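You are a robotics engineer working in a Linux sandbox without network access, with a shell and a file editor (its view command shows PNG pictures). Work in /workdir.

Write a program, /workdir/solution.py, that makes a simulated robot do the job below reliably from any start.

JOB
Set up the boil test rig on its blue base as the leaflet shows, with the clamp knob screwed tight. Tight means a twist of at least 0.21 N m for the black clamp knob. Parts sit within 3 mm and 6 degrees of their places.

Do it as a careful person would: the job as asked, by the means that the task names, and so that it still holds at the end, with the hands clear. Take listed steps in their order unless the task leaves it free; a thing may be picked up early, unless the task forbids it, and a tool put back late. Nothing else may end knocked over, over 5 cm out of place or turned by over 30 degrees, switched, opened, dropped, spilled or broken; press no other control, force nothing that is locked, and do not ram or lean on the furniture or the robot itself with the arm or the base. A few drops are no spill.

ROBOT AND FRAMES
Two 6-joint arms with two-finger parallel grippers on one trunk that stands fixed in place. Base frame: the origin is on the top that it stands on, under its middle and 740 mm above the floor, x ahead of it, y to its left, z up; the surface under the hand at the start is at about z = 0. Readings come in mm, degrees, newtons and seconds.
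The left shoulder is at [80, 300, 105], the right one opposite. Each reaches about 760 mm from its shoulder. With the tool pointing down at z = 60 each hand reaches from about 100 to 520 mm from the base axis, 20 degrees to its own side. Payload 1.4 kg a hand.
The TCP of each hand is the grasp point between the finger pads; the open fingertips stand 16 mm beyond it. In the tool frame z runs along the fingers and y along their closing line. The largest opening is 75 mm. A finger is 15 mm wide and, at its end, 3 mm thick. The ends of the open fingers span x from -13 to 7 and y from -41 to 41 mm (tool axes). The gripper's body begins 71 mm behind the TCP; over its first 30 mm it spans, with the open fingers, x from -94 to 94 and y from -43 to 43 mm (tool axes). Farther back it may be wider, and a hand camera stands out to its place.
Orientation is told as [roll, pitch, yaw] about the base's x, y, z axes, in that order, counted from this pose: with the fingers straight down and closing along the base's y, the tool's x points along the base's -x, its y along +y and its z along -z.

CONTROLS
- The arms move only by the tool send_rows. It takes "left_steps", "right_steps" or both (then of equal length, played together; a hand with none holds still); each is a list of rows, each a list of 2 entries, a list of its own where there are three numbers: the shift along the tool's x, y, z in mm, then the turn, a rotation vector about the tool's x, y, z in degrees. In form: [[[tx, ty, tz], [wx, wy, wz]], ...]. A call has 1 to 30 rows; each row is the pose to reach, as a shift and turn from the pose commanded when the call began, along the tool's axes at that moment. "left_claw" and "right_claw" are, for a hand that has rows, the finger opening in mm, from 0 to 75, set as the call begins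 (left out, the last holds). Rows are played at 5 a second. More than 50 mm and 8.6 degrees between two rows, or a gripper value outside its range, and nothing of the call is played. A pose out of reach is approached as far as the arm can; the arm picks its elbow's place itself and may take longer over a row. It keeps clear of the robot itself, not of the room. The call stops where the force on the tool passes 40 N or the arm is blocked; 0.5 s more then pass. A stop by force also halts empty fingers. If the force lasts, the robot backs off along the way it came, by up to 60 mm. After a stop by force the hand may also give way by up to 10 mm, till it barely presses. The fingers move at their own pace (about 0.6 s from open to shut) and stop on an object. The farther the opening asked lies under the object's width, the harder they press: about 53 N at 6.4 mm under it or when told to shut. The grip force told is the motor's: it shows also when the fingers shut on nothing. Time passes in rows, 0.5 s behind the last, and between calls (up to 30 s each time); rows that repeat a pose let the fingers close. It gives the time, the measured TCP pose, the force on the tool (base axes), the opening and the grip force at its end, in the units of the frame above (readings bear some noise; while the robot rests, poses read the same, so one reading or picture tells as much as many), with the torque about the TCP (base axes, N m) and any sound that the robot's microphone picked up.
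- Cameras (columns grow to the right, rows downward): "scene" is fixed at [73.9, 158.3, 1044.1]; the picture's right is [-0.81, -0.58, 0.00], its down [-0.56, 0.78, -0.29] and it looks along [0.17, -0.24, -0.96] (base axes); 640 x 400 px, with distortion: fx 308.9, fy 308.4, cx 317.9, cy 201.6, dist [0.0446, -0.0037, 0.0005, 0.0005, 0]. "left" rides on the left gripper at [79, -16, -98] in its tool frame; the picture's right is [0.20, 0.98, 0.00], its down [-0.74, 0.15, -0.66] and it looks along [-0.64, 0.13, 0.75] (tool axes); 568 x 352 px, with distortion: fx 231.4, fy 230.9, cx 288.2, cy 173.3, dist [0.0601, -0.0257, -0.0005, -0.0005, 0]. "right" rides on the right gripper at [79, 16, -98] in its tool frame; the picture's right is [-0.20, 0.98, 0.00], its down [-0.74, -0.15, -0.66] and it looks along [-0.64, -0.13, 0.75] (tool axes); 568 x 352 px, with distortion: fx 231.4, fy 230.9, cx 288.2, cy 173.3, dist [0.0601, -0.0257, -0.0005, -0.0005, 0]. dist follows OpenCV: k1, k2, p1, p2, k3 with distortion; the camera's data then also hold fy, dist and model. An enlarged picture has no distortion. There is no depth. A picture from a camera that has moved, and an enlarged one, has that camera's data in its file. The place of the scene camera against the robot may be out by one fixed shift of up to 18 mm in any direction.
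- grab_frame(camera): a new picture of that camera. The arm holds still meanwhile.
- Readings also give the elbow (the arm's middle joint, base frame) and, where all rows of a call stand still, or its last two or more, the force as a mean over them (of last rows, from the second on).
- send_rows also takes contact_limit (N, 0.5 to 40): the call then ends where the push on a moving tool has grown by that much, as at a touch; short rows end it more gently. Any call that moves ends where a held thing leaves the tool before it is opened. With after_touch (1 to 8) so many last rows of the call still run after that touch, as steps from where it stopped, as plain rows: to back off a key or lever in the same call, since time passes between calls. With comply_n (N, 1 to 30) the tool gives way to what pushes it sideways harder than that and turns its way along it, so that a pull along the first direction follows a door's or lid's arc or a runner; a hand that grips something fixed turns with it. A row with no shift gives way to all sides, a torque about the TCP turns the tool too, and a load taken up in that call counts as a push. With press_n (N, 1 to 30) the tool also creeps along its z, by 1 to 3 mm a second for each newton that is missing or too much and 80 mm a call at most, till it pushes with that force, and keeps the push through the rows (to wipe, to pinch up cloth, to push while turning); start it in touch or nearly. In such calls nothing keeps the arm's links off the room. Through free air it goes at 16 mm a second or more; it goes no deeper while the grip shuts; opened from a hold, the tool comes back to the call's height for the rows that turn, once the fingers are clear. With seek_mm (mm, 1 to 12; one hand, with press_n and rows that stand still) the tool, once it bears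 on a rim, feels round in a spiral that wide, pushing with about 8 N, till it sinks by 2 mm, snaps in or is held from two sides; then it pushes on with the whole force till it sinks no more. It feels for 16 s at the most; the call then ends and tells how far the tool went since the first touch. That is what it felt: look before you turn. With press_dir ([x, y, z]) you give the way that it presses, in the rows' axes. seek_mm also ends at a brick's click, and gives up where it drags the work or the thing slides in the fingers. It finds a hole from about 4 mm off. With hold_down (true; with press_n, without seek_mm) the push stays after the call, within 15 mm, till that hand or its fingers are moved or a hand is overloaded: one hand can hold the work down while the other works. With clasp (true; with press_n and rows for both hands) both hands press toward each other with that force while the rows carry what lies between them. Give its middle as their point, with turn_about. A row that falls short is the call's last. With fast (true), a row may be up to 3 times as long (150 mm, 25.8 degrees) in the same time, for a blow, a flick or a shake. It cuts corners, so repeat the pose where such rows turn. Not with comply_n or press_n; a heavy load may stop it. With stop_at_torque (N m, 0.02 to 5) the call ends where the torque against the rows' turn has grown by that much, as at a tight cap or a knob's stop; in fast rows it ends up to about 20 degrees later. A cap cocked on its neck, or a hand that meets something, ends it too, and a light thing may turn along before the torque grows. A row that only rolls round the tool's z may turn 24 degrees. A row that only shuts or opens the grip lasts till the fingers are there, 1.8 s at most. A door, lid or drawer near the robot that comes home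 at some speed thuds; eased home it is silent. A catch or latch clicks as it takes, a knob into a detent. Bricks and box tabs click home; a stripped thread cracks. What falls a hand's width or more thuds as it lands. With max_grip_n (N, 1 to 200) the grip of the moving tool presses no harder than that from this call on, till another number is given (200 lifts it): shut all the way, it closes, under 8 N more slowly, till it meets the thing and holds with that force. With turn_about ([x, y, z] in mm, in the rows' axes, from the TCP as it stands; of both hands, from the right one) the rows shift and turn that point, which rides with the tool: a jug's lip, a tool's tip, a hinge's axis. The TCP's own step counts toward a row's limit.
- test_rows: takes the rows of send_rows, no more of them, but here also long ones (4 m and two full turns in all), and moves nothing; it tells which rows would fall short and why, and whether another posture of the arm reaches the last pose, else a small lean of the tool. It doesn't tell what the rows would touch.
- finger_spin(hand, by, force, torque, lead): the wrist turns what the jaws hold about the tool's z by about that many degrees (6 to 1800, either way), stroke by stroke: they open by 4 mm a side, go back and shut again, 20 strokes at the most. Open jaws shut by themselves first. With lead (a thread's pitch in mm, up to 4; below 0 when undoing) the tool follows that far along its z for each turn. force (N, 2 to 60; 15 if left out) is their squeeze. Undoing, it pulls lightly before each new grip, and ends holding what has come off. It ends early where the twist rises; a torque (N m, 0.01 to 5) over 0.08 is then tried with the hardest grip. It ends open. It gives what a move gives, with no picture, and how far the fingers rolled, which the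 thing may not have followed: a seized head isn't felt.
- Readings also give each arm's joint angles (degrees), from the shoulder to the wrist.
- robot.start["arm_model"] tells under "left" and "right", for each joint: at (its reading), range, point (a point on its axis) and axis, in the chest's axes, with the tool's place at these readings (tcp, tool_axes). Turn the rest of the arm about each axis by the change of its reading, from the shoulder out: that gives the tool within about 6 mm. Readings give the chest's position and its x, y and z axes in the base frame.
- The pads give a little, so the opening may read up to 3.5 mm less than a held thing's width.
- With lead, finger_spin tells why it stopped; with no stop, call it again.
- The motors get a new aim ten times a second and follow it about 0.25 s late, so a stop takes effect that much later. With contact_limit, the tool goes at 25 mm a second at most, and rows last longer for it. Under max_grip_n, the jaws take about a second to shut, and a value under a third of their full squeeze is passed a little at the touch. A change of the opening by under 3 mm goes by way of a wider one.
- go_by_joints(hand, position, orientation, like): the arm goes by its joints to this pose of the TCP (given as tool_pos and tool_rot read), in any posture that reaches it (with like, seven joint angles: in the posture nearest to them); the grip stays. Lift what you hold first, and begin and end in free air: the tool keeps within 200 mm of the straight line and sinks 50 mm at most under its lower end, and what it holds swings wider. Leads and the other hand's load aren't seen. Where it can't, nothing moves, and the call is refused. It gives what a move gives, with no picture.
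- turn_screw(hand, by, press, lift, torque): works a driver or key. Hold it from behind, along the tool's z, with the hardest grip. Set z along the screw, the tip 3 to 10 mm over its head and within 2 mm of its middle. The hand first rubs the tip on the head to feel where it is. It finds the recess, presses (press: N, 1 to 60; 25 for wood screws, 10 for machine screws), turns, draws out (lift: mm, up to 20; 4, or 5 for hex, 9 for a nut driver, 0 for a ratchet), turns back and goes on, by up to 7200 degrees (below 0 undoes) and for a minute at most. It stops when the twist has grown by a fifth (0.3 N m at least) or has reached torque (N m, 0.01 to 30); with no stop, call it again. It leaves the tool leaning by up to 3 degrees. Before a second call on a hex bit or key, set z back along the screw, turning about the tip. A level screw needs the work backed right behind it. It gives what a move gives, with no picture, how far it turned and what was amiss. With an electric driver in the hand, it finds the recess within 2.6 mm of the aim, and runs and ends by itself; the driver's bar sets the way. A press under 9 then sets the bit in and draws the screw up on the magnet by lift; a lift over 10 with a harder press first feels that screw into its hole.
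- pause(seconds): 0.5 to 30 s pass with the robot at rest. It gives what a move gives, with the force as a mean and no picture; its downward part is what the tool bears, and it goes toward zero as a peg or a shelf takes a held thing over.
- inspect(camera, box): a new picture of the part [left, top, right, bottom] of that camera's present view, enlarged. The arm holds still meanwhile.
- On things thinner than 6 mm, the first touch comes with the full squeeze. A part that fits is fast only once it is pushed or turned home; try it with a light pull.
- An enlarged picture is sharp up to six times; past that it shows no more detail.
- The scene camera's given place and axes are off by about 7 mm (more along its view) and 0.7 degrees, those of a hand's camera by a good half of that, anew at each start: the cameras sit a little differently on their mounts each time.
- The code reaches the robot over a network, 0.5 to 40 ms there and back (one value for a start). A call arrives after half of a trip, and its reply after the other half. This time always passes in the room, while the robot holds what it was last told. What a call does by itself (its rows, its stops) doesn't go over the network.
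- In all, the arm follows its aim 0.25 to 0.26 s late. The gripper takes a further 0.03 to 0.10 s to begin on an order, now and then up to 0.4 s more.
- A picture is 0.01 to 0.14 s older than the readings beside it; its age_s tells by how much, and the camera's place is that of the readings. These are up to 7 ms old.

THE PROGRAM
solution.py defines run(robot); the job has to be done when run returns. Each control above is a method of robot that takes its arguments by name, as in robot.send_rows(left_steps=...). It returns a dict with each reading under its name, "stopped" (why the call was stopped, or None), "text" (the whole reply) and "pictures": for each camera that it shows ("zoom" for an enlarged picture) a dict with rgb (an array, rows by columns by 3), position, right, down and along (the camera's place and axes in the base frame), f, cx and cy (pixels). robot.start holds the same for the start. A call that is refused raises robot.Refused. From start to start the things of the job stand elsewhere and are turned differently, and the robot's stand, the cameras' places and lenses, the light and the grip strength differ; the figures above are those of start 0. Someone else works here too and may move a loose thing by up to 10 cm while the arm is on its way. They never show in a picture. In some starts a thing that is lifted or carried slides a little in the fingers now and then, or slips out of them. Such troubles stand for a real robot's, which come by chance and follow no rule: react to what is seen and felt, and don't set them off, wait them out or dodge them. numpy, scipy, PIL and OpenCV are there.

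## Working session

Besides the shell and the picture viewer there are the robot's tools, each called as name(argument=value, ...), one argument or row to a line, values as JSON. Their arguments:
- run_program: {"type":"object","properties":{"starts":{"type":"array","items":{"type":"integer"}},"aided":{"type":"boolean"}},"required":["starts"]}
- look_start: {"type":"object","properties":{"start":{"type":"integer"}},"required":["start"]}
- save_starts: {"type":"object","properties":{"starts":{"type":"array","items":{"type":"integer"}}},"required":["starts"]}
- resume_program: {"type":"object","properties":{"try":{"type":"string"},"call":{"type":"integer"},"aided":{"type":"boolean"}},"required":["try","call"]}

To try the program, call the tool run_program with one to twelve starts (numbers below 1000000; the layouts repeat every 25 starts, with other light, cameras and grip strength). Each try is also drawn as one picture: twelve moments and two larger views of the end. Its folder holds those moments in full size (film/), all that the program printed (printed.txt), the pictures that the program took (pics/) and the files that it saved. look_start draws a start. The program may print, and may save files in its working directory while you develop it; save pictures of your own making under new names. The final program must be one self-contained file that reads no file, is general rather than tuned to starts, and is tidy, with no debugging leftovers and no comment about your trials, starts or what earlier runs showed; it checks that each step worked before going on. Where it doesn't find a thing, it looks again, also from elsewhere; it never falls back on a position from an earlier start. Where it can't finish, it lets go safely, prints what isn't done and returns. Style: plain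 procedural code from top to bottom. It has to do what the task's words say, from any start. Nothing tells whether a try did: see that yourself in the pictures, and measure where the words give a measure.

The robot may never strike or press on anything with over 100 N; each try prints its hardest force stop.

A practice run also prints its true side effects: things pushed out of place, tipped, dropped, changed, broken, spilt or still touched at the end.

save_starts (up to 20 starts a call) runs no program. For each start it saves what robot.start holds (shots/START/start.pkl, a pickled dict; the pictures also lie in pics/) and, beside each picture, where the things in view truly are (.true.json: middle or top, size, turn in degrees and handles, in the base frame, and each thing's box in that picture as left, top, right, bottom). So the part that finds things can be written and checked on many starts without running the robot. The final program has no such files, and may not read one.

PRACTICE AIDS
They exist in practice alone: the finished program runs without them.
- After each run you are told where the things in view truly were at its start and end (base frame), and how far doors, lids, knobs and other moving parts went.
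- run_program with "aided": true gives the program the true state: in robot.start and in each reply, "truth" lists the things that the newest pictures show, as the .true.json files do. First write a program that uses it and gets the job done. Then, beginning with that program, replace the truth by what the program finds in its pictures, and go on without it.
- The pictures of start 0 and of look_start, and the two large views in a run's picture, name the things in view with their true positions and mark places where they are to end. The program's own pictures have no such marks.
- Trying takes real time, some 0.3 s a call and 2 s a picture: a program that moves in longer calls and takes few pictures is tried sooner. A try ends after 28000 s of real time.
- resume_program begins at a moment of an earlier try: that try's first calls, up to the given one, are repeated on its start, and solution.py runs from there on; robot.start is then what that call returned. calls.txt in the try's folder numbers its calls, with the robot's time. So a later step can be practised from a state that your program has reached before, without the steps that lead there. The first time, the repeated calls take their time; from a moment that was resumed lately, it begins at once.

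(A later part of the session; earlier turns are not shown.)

View /workdir/w/scenes0.png

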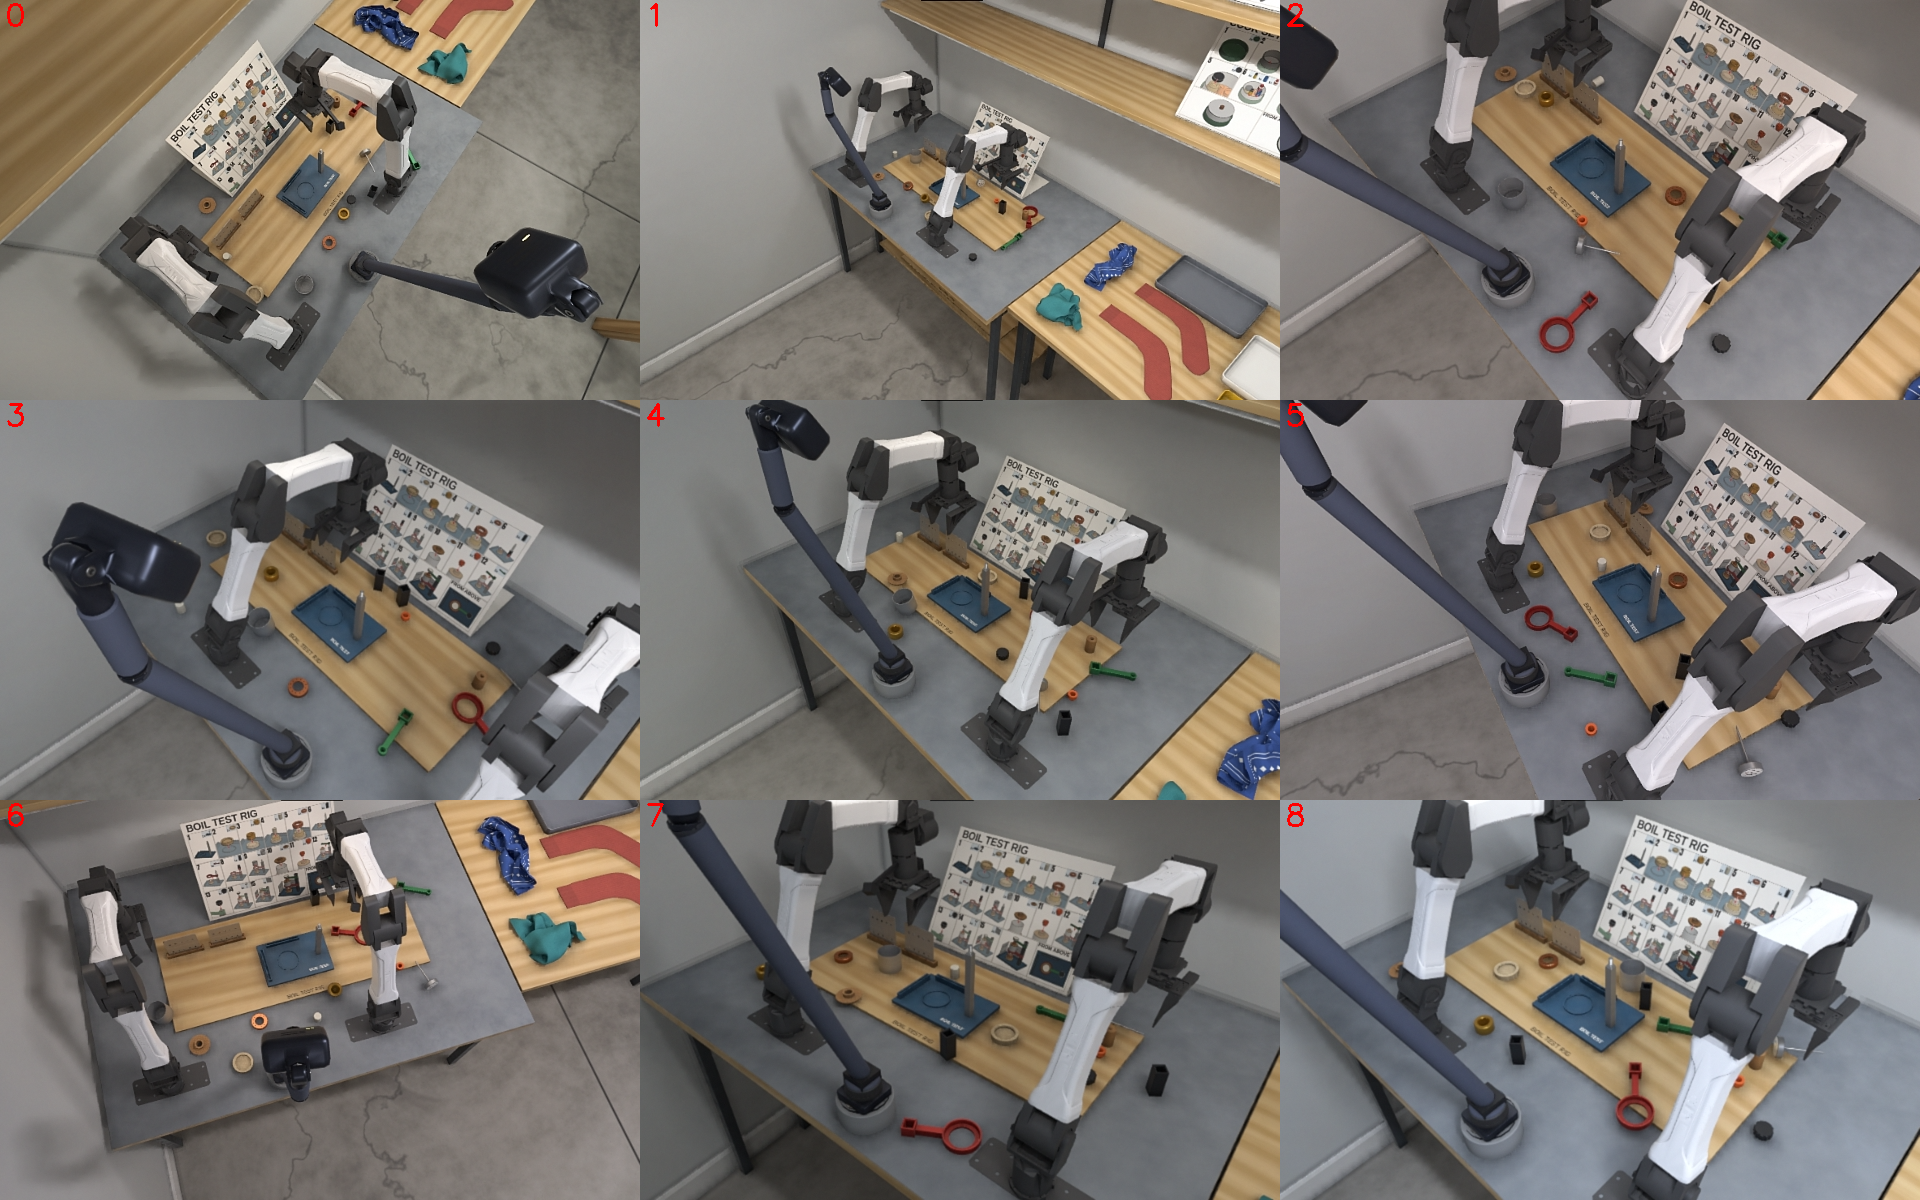

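```bash
cd /workdir; cat > solution.py <<'E'
import numpy as np, cv2
def run(robot):
    r=robot.go_by_joints(hand='right',position=[250,-520,200],orientation=[0,0,-45])
    print(r['text'])
    r=robot.grab_frame(camera='scene')
    print(r['text'])
    for i,b in enumerate([[310,10,550,160],[310,80,550,230],[315,20,435,95],[390,35,510,110],[430,45,550,120],[315,60,435,135],[390,75,510,150],[420,85,540,160],[300,100,420,175],[370,120,490,195],[410,130,530,205],[240,150,400,250],[220,90,330,170]]):
        r=robot.inspect(camera='scene',box=b)
        p=r['pictures']['zoom']
        print({a:(b.shape if hasattr(b,'shape') and b.ndim==3 else b) for a,b in p.items()}, r['text'])
E
```

```text
(no output)
```

run_program(
  starts=[8],
  aided=true,
)

```text
start 8: the program crashed; ended at 0 s after 1 calls; force stops 0; side effects: none; picture: runs/004_start8/film.png
truly, at the start (base frame, mm): round heat tile middle [285.0, 307.0, 16.0], turned 82.0 degrees; brass test burner middle [145.0, 211.0, 11.0], turned -46.0 degrees; copper simmer ring middle [374.0, 264.0, 15.0], turned 74.0 degrees; black spacer middle [137.0, 94.0, 30.0], turned -139.0 degrees; black spacer middle [410.0, 4.0, 39.0], turned 123.0 degrees; red pot ring middle [212.0, -134.0, 19.0], turned 40.0 degrees; small test pot middle [446.0, 71.0, 34.0], turned 176.0 degrees; cork lid middle [132.0, 498.0, 9.0], turned -70.0 degrees; orange probe bung middle [360.0, -251.0, 18.0], turned -32.0 degrees; green probe arm middle [405.0, -102.0, 19.0], turned 117.0 degrees; dial thermometer middle [496.0, -298.0, 30.0], turned -147.0 degrees; draft screen middle [425.0, 255.0, 54.0], turned -90.0 degrees; draft screen middle [425.0, 380.0, 54.0], turned -90.0 degrees; black clamp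 knob middle [303.0, -336.0, 11.0], turned 172.0 degrees; boil test rig board middle [344.0, 80.0, 25.0], turned -90.0 degrees; blue rig base middle [314.0, 80.0, 102.0], turned -90.0 degrees
truly, at the end (base frame, mm): round heat tile middle [285.0, 307.0, 16.0], turned 82.0 degrees; brass test burner middle [145.0, 211.0, 11.0], turned -46.0 degrees; copper simmer ring middle [374.0, 264.0, 15.0], turned 74.0 degrees; black spacer middle [137.0, 94.0, 30.0], turned -139.0 degrees; black spacer middle [410.0, 4.0, 39.0], turned 123.0 degrees; red pot ring middle [212.0, -134.0, 19.0], turned 40.0 degrees; small test pot middle [446.0, 71.0, 34.0], turned 176.0 degrees; cork lid middle [132.0, 498.0, 9.0], turned -70.0 degrees; orange probe bung middle [360.0, -251.0, 18.0], turned -32.0 degrees; green probe arm middle [405.0, -102.0, 19.0], turned 117.0 degrees; dial thermometer middle [496.0, -298.0, 30.0], turned -147.0 degrees; draft screen middle [425.0, 255.0, 54.0], turned -90.0 degrees; draft screen middle [425.0, 380.0, 54.0], turned -90.0 degrees; black clamp knob middle [303.0, -336.0, 11.0], turned 172.0 degrees; boil test rig board middle [344.0, 80.0, 25.0], turned -90.0 degrees; blue rig base middle [314.0, 80.0, 102.0], turned -90.0 degrees
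Traceback (most recent call last):
  File "solution.py", line 3, in run
    r=robot.go_by_joints(hand='right',position=[250,-520,200],orientation=[0,0,-45])
Refused: it found no way there; nothing moved
```

```bash
cd /workdir; cat > w/kin0.py <<'E'
import pickle, numpy as np
from scipy.spatial.transform import Rotation as Ro
from scipy.optimize import least_squares
np.set_printoptions(precision=2,suppress=True,linewidth=160)
def load(s): return pickle.load(open(f'/workdir/shots/{s}/start.pkl','rb'))
def fk(m,q):
    R=np.eye(3);t=np.zeros(3)
    for i in range(7):
        a=np.array(m['axis'][i]);
        if not a.any(): continue
        p=np.array(m['point'][i]); Ri=Ro.from_rotvec(a/np.linalg.norm(a)*np.radians(q[i]-m['at'][i])).as_matrix()
        t=R@(p-Ri@p)+t; R=R@Ri
    return R@np.array(m['tcp'])+t+[0,0,105], R@np.array(m['tool_axes']).T
if __name__=='__main__':
    for s in (0,9,12):
      d=load(s)
      for h in ('left','right'):
        m=d['arm_model'][h]
        # zero pose
        q=[0,0,0,90,0,90,0]
        R=np.eye(3);t=np.zeros(3)
        print(s,h,m['at'])
        for i in range(7):
            a=np.array(m['axis'][i]);
            if not a.any(): continue
            p=np.array(m['point'][i]); Ri=Ro.from_rotvec(a/np.linalg.norm(a)*np.radians(q[i]-m['at'][i])).as_matrix()
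            print('  ',i,R@p+t+[0,0,105],R@a)
            t=R@(p-Ri@p)+t; R=R@Ri
        print(fk(m,q))
E
python3 w/kin0.py
cat > solution.py <<'E'
import numpy as np, cv2
def run(robot):
    r=robot.go_by_joints(hand='right',position=[200,-550,130],orientation=[0,0,-45])
    print(r['text'])
    r=robot.grab_frame(camera='scene')
    print(r['text'])
    for i,b in enumerate([[310,10,550,160],[310,80,550,230],[315,20,435,95],[390,35,510,110],[430,45,550,120],[315,60,435,135],[390,75,510,150],[420,85,540,160],[300,100,420,175],[370,120,490,195],[410,130,530,205],[240,150,400,250],[220,90,330,170]]):
        r=robot.inspect(camera='scene',box=b)
        p=r['pictures']['zoom']
        print({a:(b.shape if hasattr(b,'shape') and b.ndim==3 else b) for a,b in p.items()}, r['text'])
E
```

```text
0 left [0.22, 24.76, 0.0, 73.92, 80.8, 89.6, 0.77]
   0 [ 60.  300.   64.1] [ 0.  0. -1.]
   1 [ 80.   299.98 105.  ] [-0.  1.  0.]
   3 [ 79.91 300.   369.03] [-0.  1. -0.]
   4 [324.97 299.96 429.  ] [-0.  1. -0.]
   5 [398.93 300.02 468.54] [-0. -0.  1.]
   6 [434.27 300.02 429.01] [-1.  0. -0.]
(array([565.19, 300.06, 385.03]), array([[ 0.,  0.,  1.],
       [ 0.,  1., -0.],
       [-1.,  0.,  0.]]))
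0 right [0.23, 24.75, 0.0, 73.73, 81.64, 89.55, 0.75]
   0 [  60.  -300.    64.1] [0. 0. 1.]
   1 [  80.   -299.98  105.  ] [0. 1. 0.]
   3 [  79.96 -300.01  369.03] [ 0.  1. -0.]
   4 [ 324.99 -300.02  429.02] [ 0.  1. -0.]
   5 [ 399.01 -299.98  468.58] [ 0. -0. -1.]
   6 [ 434.29 -300.01  429.05] [ 1. -0.  0.]
(array([ 565.29, -300.06,  385.03]), array([[ 0.,  0.,  1.],
       [-0.,  1., -0.],
       [-1., -0.,  0.]]))
9 left [-53.5, 2.55, 0.0, 100.19, 77.73, 90.44, -52.82]
   0 [ 60.  300.   64.1] [ 0.  0. -1.]
   1 [ 80.02 300.01 105.  ] [-0.  1.  0.]
   3 [ 79.99 299.97 369.06] [-0.  1. -0.]
   4 [325.04 300.03 429.08] [-0.  1. -0.]
   5 [399.11 300.02 468.51] [-0. -0.  1.]
   6 [434.34 300.05 429.01] [-1. -0.  0.]
(array([565.34, 300.04, 385.06]), array([[-0., -0.,  1.],
       [ 0.,  1.,  0.],
       [-1.,  0., -0.]]))
9 right [0.21, 24.85, 0.0, 72.81, 82.04, 89.5, 0.75]
   0 [  60.  -300.    64.1] [0. 0. 1.]
   1 [  80.   -299.97  105.  ] [0. 1. 0.]
   3 [  79.94 -299.97  369.02] [0. 1. 0.]
   4 [ 325.03 -299.99  429.03] [0. 1. 0.]
   5 [ 399.04 -300.04  468.44] [ 0. -0. -1.]
   6 [ 434.34 -300.01  428.95] [ 1. -0.  0.]
(array([ 565.32, -299.98,  384.97]), array([[ 0.,  0.,  1.],
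       [ 0.,  1., -0.],
       [-1.,  0.,  0.]]))
12 left [0.28, 24.73, 0.0, 73.05, 81.77, 89.64, 0.73]
   0 [ 60.  300.   64.1] [ 0.  0. -1.]
   1 [ 80. 300. 105.] [-0.  1.  0.]
   3 [ 80.05 299.93 369.04] [-0.  1. -0.]
   4 [324.98 299.95 429.04] [-0.  1. -0.]
   5 [399.   300.05 468.56] [0. 0. 1.]
   6 [434.29 299.99 429.09] [-1. -0.  0.]
(array([565.25, 300.08, 385.06]), array([[-0., -0.,  1.],
       [ 0.,  1.,  0.],
       [-1., -0., -0.]]))
12 right [-58.97, 1.26, 0.0, 102.05, 77.16, 90.34, -58.38]
   0 [  60.  -300.    64.1] [0. 0. 1.]
   1 [  79.96 -299.99  105.  ] [0. 1. 0.]
   3 [  79.99 -300.    369.06] [0. 1. 0.]
   4 [ 325.05 -300.05  428.99] [0. 1. 0.]
   5 [ 399.03 -299.99  468.5 ] [ 0. -0. -1.]
   6 [ 434.25 -300.    428.98] [ 1. -0. -0.]
(array([ 565.27, -299.98,  384.99]), array([[ 0.,  0.,  1.],
       [ 0.,  1., -0.],
       [-1.,  0., -0.]]))
```

run_program(
  starts=[8],
  aided=true,
)

```text
start 8: the program ran to its end; ended at 2 s after 15 calls; force stops 0; side effects: none; picture: runs/005_start8/film.png
truly, at the start (base frame, mm): round heat tile middle [285.0, 307.0, 16.0], turned 82.0 degrees; brass test burner middle [145.0, 211.0, 11.0], turned -46.0 degrees; copper simmer ring middle [374.0, 264.0, 15.0], turned 74.0 degrees; black spacer middle [137.0, 94.0, 30.0], turned -139.0 degrees; black spacer middle [410.0, 4.0, 39.0], turned 123.0 degrees; red pot ring middle [212.0, -134.0, 19.0], turned 40.0 degrees; small test pot middle [446.0, 71.0, 34.0], turned 176.0 degrees; cork lid middle [132.0, 498.0, 9.0], turned -70.0 degrees; orange probe bung middle [360.0, -251.0, 18.0], turned -32.0 degrees; green probe arm middle [405.0, -102.0, 19.0], turned 117.0 degrees; dial thermometer middle [496.0, -298.0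, 30.0], turned -147.0 degrees; draft screen middle [425.0, 255.0, 54.0], turned -90.0 degrees; draft screen middle [425.0, 380.0, 54.0], turned -90.0 degrees; black clamp knob middle [303.0, -336.0, 11.0], turned 172.0 degrees; boil test rig board middle [344.0, 80.0, 25.0], turned -90.0 degrees; blue rig base middle [314.0, 80.0, 102.0], turned -90.0 degrees
truly, at the end (base frame, mm): round heat tile middle [285.0, 307.0, 16.0], turned 82.0 degrees; brass test burner middle [145.0, 211.0, 11.0], turned -46.0 degrees; copper simmer ring middle [374.0, 264.0, 15.0], turned 74.0 degrees; black spacer middle [137.0, 94.0, 30.0], turned -139.0 degrees; black spacer middle [410.0, 4.0, 39.0], turned 123.0 degrees; red pot ring middle [212.0, -134.0, 19.0], turned 40.0 degrees; small test pot middle [446.0, 71.0, 34.0], turned 176.0 degrees; cork lid middle [132.0, 498.0, 9.0], turned -70.0 degrees; green probe arm middle [405.0, -102.0, 19.0], turned 117.0 degrees; draft screen middle [425.0, 255.0, 54.0], turned -90.0 degrees; draft screen middle [425.0, 380.0, 54.0], turned -90.0 degrees; black clamp knob middle [303.0, -336.0, 11.0], turned 172.0 degrees; teal pack towel middle [165.0, -662.0, 21.0]; boil test rig board middle [344.0, 80.0, 25.0], turned -90.0 degrees; blue rig base middle [314.0, 80.0, 102.0], turned -90.0 degrees; blue bandana middle [470.0, -668.0, 25.0]
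.073, 'rgb': (397, 640, 3)} 5.29 times; it has an f, cx and cy of its own
{'position': array([-240.9, -493.3,  787.1]), 'right': array([ 0.6824, -0.731 ,  0.    ]), 'down': array([-0.4921, -0.4594, -0.7395]), 'along': array([ 0.5405,  0.5046, -0.6732]), 'f': 2810.5, 'cx': 18.1, 'cy': 749.3, 'age_s': 0.083, 'rgb': (397, 640, 3)} 5.30 times; it has an f, cx and cy of its own
{'position': array([-240.9, -493.3,  787.1]), 'right': array([ 0.6824, -0.731 ,  0.    ]), 'down': array([-0.4921, -0.4594, -0.7395]), 'along': array([ 0.5405,  0.5046, -0.6732]), 'f': 2804.4, 'cx': -374.8, 'cy': 668.5, 'age_s': 0.103, 'rgb': (397, 640, 3)} 5.29 times; it has an f, cx and cy of its own
{'position': array([-240.9, -493.3,  787.1]), 'right': array([ 0.6824, -0.731 ,  0.    ]), 'down': array([-0.4921, -0.4594, -0.7395]), 'along': array([ 0.5405,  0.5046, -0.6732]), 'f': 2804.4, 'cx': -531.7, 'cy': 615.4, 'age_s': 0.113, 'rgb': (397, 640, 3)} 5.29 times; it has an f, cx and cy of its own
{'position': array([-240.9, -493.3,  787.1]), 'right': array([ 0.6824, -0.731 ,  0.    ]), 'down': array([-0.4921, -0.4594, -0.7395]), 'along': array([ 0.5405,  0.5046, -0.6732]), 'f': 2807.4, 'cx': 97.5, 'cy': 537.7, 'age_s': 0.056, 'rgb': (397, 640, 3)} 5.29 times; it has an f, cx and cy of its own
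{'position': array([-240.9, -493.3,  787.1]), 'right': array([ 0.6824, -0.731 ,  0.    ]), 'down': array([-0.4921, -0.4594, -0.7395]), 'along': array([ 0.5405,  0.5046, -0.6732]), 'f': 2807.4, 'cx': -271.2, 'cy': 431.8, 'age_s': 0.066, 'rgb': (397, 640, 3)} 5.29 times; it has an f, cx and cy of its own
{'position': array([-240.9, -493.3,  787.1]), 'right': array([ 0.6824, -0.731 ,  0.    ]), 'down': array([-0.4921, -0.4594, -0.7395]), 'along': array([ 0.5405,  0.5046, -0.6732]), 'f': 2807.4, 'cx': -480.6, 'cy': 378.7, 'age_s': 0.086, 'rgb': (397, 640, 3)} 5.29 times; it has an f, cx and cy of its own
{'position': array([-240.9, -493.3,  787.1]), 'right': array([ 0.6824, -0.731 ,  0.    ]), 'down': array([-0.4921, -0.4594, -0.7395]), 'along': array([ 0.5405,  0.5046, -0.6732]), 'f': 2101.6, 'cx': 311.7, 'cy': 204.5, 'age_s': 0.086, 'rgb': (397, 640, 3)} 3.96 times; it has an f, cx and cy of its own
{'position': array([-240.9, -493.3,  787.1]), 'right': array([ 0.6824, -0.731 ,  0.    ]), 'down': array([-0.4921, -0.4594, -0.7395]), 'along': array([ 0.5405,  0.5046, -0.6732]), 'f': 2631.3, 'cx': 532.5, 'cy': 553.7, 'age_s': 0.096, 'rgb': (397, 640, 3)} 4.96 times; it has an f, cx and cy of its own
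```

```bash
cd /workdir; ls runs/005_start8 runs/005_start8/*/; cat runs/005_start8/calls.txt; head -c 3000 runs/005_start8/printed.txt; python3 -c "
import cv2,glob,numpy as np
f=sorted(glob.glob('runs/005_start8/pics/*zoom*.png'));print(f)
a=[cv2.resize(cv2.imread(x),(640,397)) for x in f]
cv2.imwrite('w/a.png',np.vstack([np.hstack(a[2:5]),np.hstack(a[5:8]),np.hstack(a[8:11])]))
cv2.imwrite('w/b.png',np.vstack([np.hstack(a[0:2]),np.hstack(a[11:13])]))
"
```

```text
runs/005_start8:
calls.txt
film
film.png
pics
printed.txt
solution.py

runs/005_start8/film/:
00_0s.png
01_0s.png
02_0s.png
03_1s.png
04_1s.png
05_1s.png
06_1s.png
07_1s.png
08_1s.png
09_2s.png
10_2s.png
11_2s.png

runs/005_start8/pics/:
000_left.json
000_left.png
000_right.json
000_right.png
000_scene.json
000_scene.png
002_scene.json
002_scene.png
003_zoom.json
003_zoom.png
004_zoom.json
004_zoom.png
005_zoom.json
005_zoom.png
006_zoom.json
006_zoom.png
007_zoom.json
007_zoom.png
008_zoom.json
008_zoom.png
009_zoom.json
009_zoom.png
010_zoom.json
010_zoom.png
011_zoom.json
011_zoom.png
012_zoom.json
012_zoom.png
013_zoom.json
013_zoom.png
014_zoom.json
014_zoom.png
015_zoom.json
015_zoom.png
1 1.4 s go_by_joints
2 1.4 s grab_frame
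3 1.4 s inspect
4 1.4 s inspect
5 1.4 s inspect
6 1.4 s inspect
7 1.5 s inspect
8 1.5 s inspect
9 1.5 s inspect
10 1.5 s inspect
11 1.5 s inspect
12 1.5 s inspect
13 1.5 s inspect
14 1.5 s inspect
15 1.6 s inspect
time: 1.4
left_tool_pos: [399.6, 296.7, 132.7]
left_tool_rot: [-0.4, -0.5, 0.4]
left_wrist_force: [0.6, 0.2, -0.4]
left_torque: [0.04, 0.02, -0.01]
left_grip_width: 74.9
left_grip_force: 0.1
left_joint angles: [0.3, 24.8, 0.0, 72.4, 82.3, 89.6, 0.7]
left_elbow: [191.4, 299.9, 344.2]
right_tool_pos: [199.9, -548.4, 130.1]
right_tool_rot: [-0.1, 0.4, -45.8]
right_wrist_force: [1.9, -1.5, 0.2]
right_torque: [0.02, -0.01, -0.07]
right_grip_width: 74.9
right_grip_force: 0.0
right_joint angles: [-58.5, 12.5, 0.0, 89.6, 78.3, 90.2, -12.7]
right_elbow: [100.9, -368.8, 365.5]
chest position: [0.2, -0.1, 104.9]
chest axes: [[1.0, -0.0002, 0.0], [0.0002, 1.0, 0.0], [0.0, 0.0, 1.0]]
taken
{'position': array([-240.9, -493.3,  787.1]), 'right': array([ 0.6824, -0.731 ,  0.    ]), 'down': array([-0.4921, -0.4594, -0.7395]), 'along': array([ 0.5405,  0.5046, -0.6732]), 'f': 1406.8, 'cx': 25.3, 'cy': 506.5, 'age_s': 0.099, 'rgb': (397, 640, 3)} 2.65 times; it has an f, cx and cy of its own
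{'position': array([-240.9, -493.3,  787.1]), 'right': array([ 0.6824, -0.731 ,  0.    ]), 'down': array([-0.4921, -0.4594, -0.7395]), 'along': array([ 0.5405,  0.5046, -0.6732]), 'f': 1403.0, 'cx': 26.1, 'cy': 321.5, 'age_s': 0.109, 'rgb': (397, 640, 3)} 2.65 times; it has an f, cx and cy of its own
{'position': array([-240.9, -493.3,  787.1]), 'right': array([ 0.6824, -0.731 ,  0.    ]), 'down': array([-0.4921, -0.4594, -0.7395]), 'along': array([ 0.5405,  0.5046, -0.6732]), 'f': 2816.6, 'cx': 17.9, 'cy': 961.6, 'age_s': 0.119, 'rgb': (397, 640, 3)} 5.31 times; it has an f, cx and cy of its own
{'position': array([-240.9, -493.3,  787.1]), 'right': array([ 0.6824, -0.731 ,  0.    ]), 'down': array([-0.4921, -0.4594, -0.7395]), 'along': array([ 0.5405,  0.5046, -0.6732]), 'f': 2807.4, 'cx': -374.7, 'cy': 879.2, 'age_s': 0.063, 'rgb': (397, 640, 3)} 5.29 times; it has an f, cx and cy of its own
{'position': array([-240.9, -493.3,  787.1]), 'right': array([ 0.6824, -0.731 ,  0.    ]), 'down': array([-0.4921, -0.4594, -0.7395]), 'along': array([ 0.5405,  0.5046, -0.6732]), 'f': 2807.4, 'cx': -583.6, 'cy': 825.7, 'age_s': 0.073, 'rgb': (397, 640, 3)} 5.29 times; it has an f, cx and cy of its own
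{'position': array([-240.9, -493.3,  787.1]), 'right': array([ 0.6824, -0.731 ,  0.    ]), 'down': array([-0.4921, -0.4594, -0.7395]), 'along': array([ 0.5405,  0.5046, -0.6732]), 'f': 2810.5, 'cx': 18.1, 'cy': 749.3, 'age_s': 0.083, 'rgb': (397, 640, 3)} 5.30 times; it has an f, cx and cy of its own
{'position': array([-240.9, -493.3,  787.1]), 'right': array([ 0.6824, -0.731 ,  0.    ]), 'down': array([-0.4921, -0.4594, -0.7395]), 'along': array([ 0.5405,  0.5046, -0.6732]), 'f': 2804.4, 'cx': -374.8, 'cy': 668.5, 'age_s': 0.103, 'rgb': (397, 640, 3)} 5.29 times; it has an f, cx and cy of its own
{'position': array([-240.9, -493.3,  787.1]), 'right': array([ 0.6824, -0.731 ,  0.    ]), 'down': array([-0.4921, -0.4594, -0.7395]), 'along': array([ 0.5405,  0.5046, -0.6732]), 'f': 2804.4, '['runs/005_start8/pics/003_zoom.png', 'runs/005_start8/pics/004_zoom.png', 'runs/005_start8/pics/005_zoom.png', 'runs/005_start8/pics/006_zoom.png', 'runs/005_start8/pics/007_zoom.png', 'runs/005_start8/pics/008_zoom.png', 'runs/005_start8/pics/009_zoom.png', 'runs/005_start8/pics/010_zoom.png', 'runs/005_start8/pics/011_zoom.png', 'runs/005_start8/pics/012_zoom.png', 'runs/005_start8/pics/013_zoom.png', 'runs/005_start8/pics/014_zoom.png', 'runs/005_start8/pics/015_zoom.png']
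```

View /workdir/w/a.png

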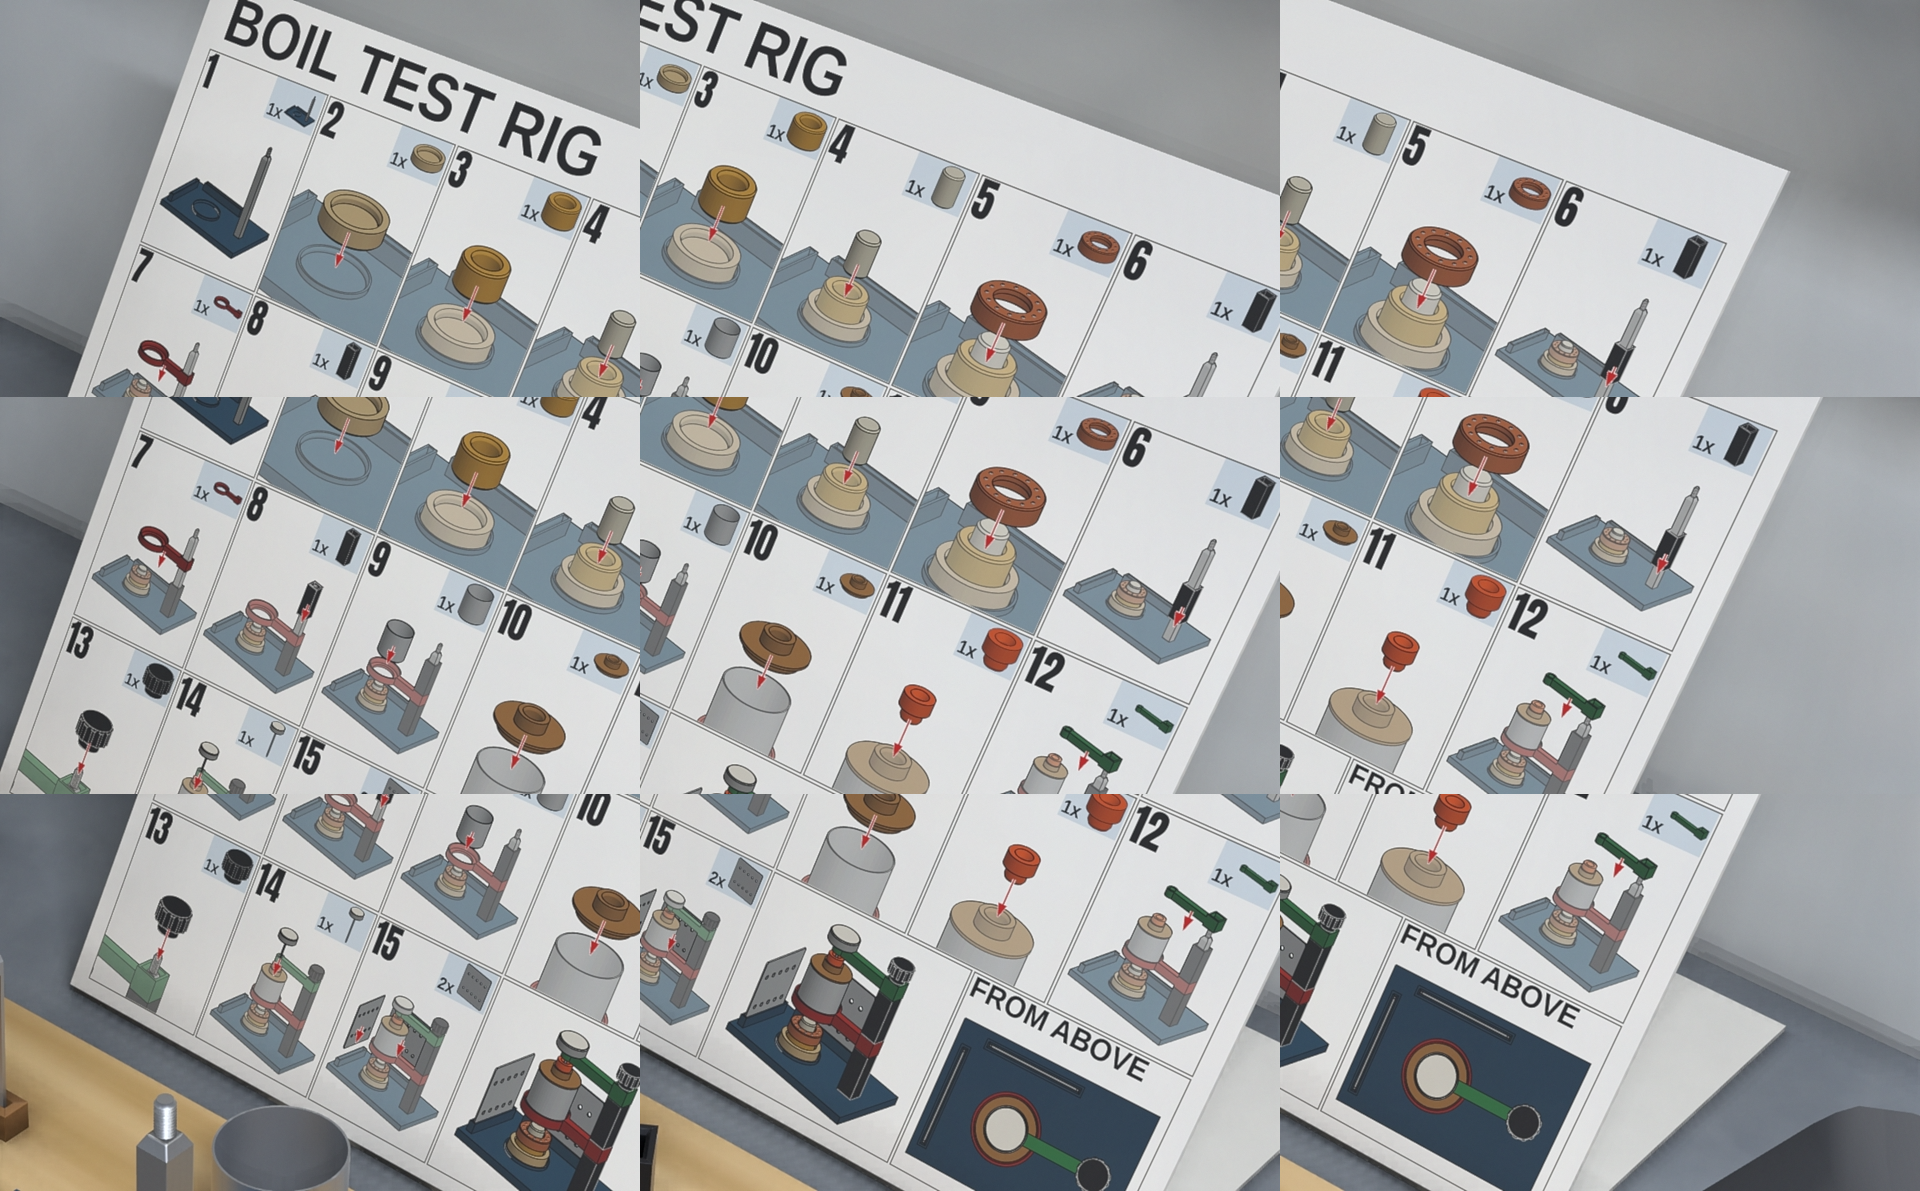

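View /workdir/w/b.png

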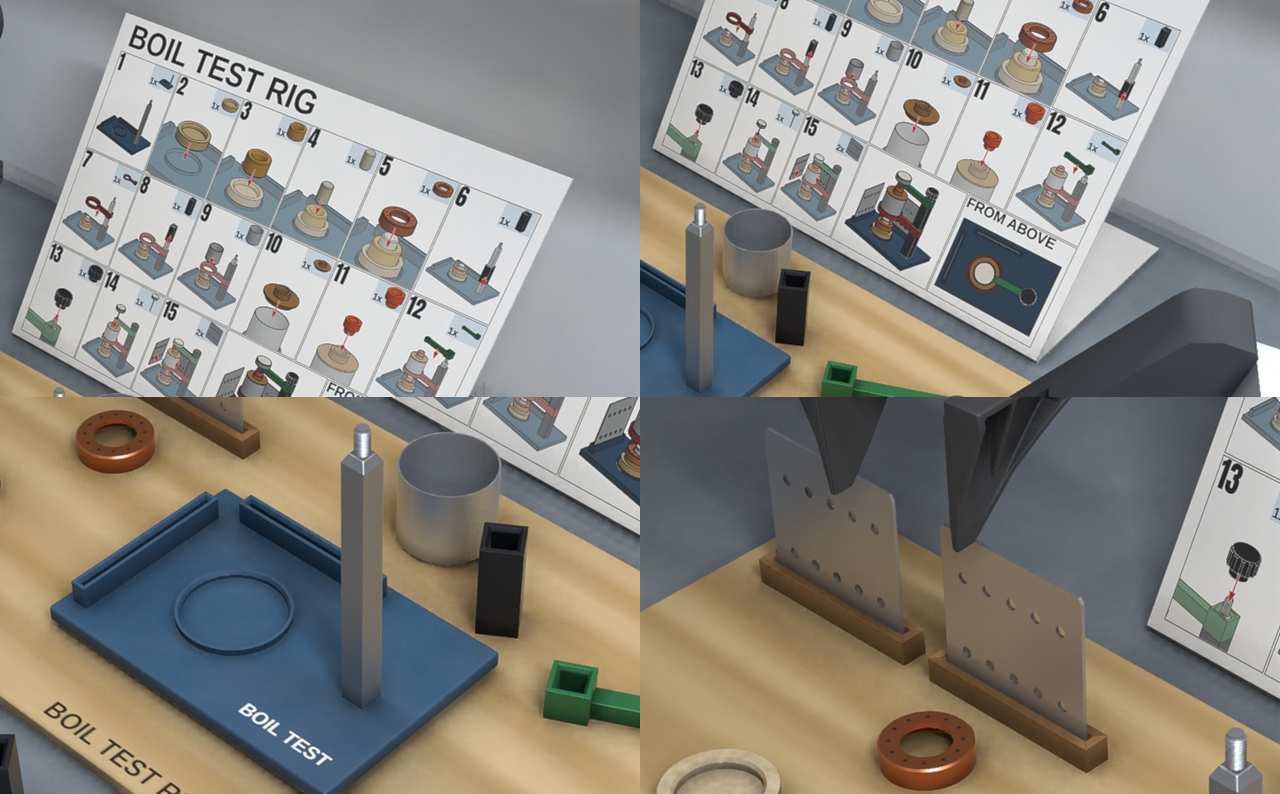

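View /workdir/runs/005_start8/film.png

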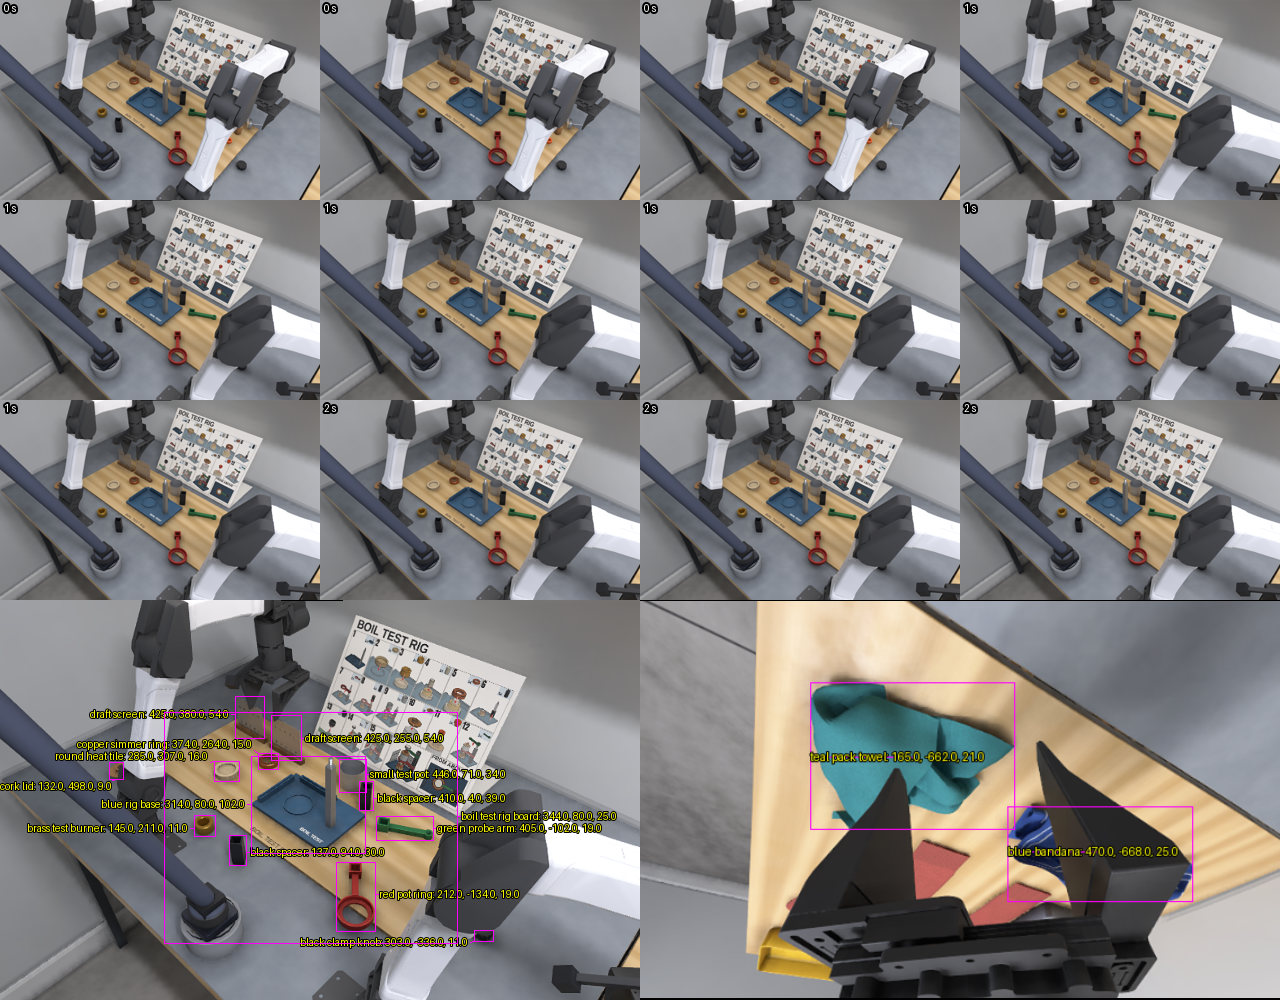

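```bash
cd /workdir; python3 -c "
import pickle, json, numpy as np, cv2
ims=[]
for s in list(range(9,29)):
    d=pickle.load(open(f'shots/{s}/start.pkl','rb'))
    p=d['pictures']['scene']
    if s>19: print(s, p['position'], p['along'], p['f'], d['pictures']['left']['f'], d['left_tool_pos'], d['right_tool_pos'])
    im=cv2.resize(p['rgb'],(480,300),interpolation=cv2.INTER_AREA).copy()
    cv2.putText(im,str(s),(5,25),0,1,(255,0,0),2)
    ims.append(im)
m=np.vstack([np.hstack(ims[i:i+4]) for i in range(0,20,4)])
cv2.imwrite(f'w/a.png',m[...,::-1])
"
```

```text
20 [  34.6  266.7 1109. ] [ 0.1746 -0.1825 -0.9676] 444.5 231.4 [399.3, 296.6, 130.0] [398.9, -297.0, 130.7]
21 [   2.8 -222.9 1115. ] [ 0.2233  0.0852 -0.971 ] 439.0 231.4 [400.0, 296.7, 131.3] [399.4, -297.1, 130.8]
22 [ -82.6 -469.7  877.2] [ 0.3507  0.5049 -0.7887] 471.3 231.4 [221.2, 505.3, 114.7] [399.0, -297.1, 130.7]
23 [-574.2 -744.3 1461.1] [ 0.4767  0.4131 -0.776 ] 530.2 231.4 [399.1, 296.8, 130.2] [399.5, -296.6, 130.7]
24 [ -80.7   20.4 1436.4] [ 0.2026 -0.1118 -0.9729] 509.2 231.4 [399.6, 296.6, 120.5] [399.7, -297.0, 130.6]
25 [-96.3 338.1 902. ] [ 0.3168 -0.3982 -0.8609] 402.3 231.4 [399.5, 297.1, 126.3] [397.2, -296.8, 128.0]
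26 [-180.3  329.5  972.7] [ 0.39   -0.4165 -0.8213] 511.4 231.4 [399.3, 296.7, 131.0] [399.7, -297.6, 130.7]
27 [-422.9 -593.6 1147.2] [ 0.4945  0.4044 -0.7693] 530.2 231.4 [399.1, 296.6, 124.6] [399.9, -297.4, 130.8]
28 [-558.9 -597.7  931.4] [ 0.5904  0.5494 -0.5913] 530.2 231.4 [399.5, 296.8, 123.0] [397.0, -297.1, 130.7]
```

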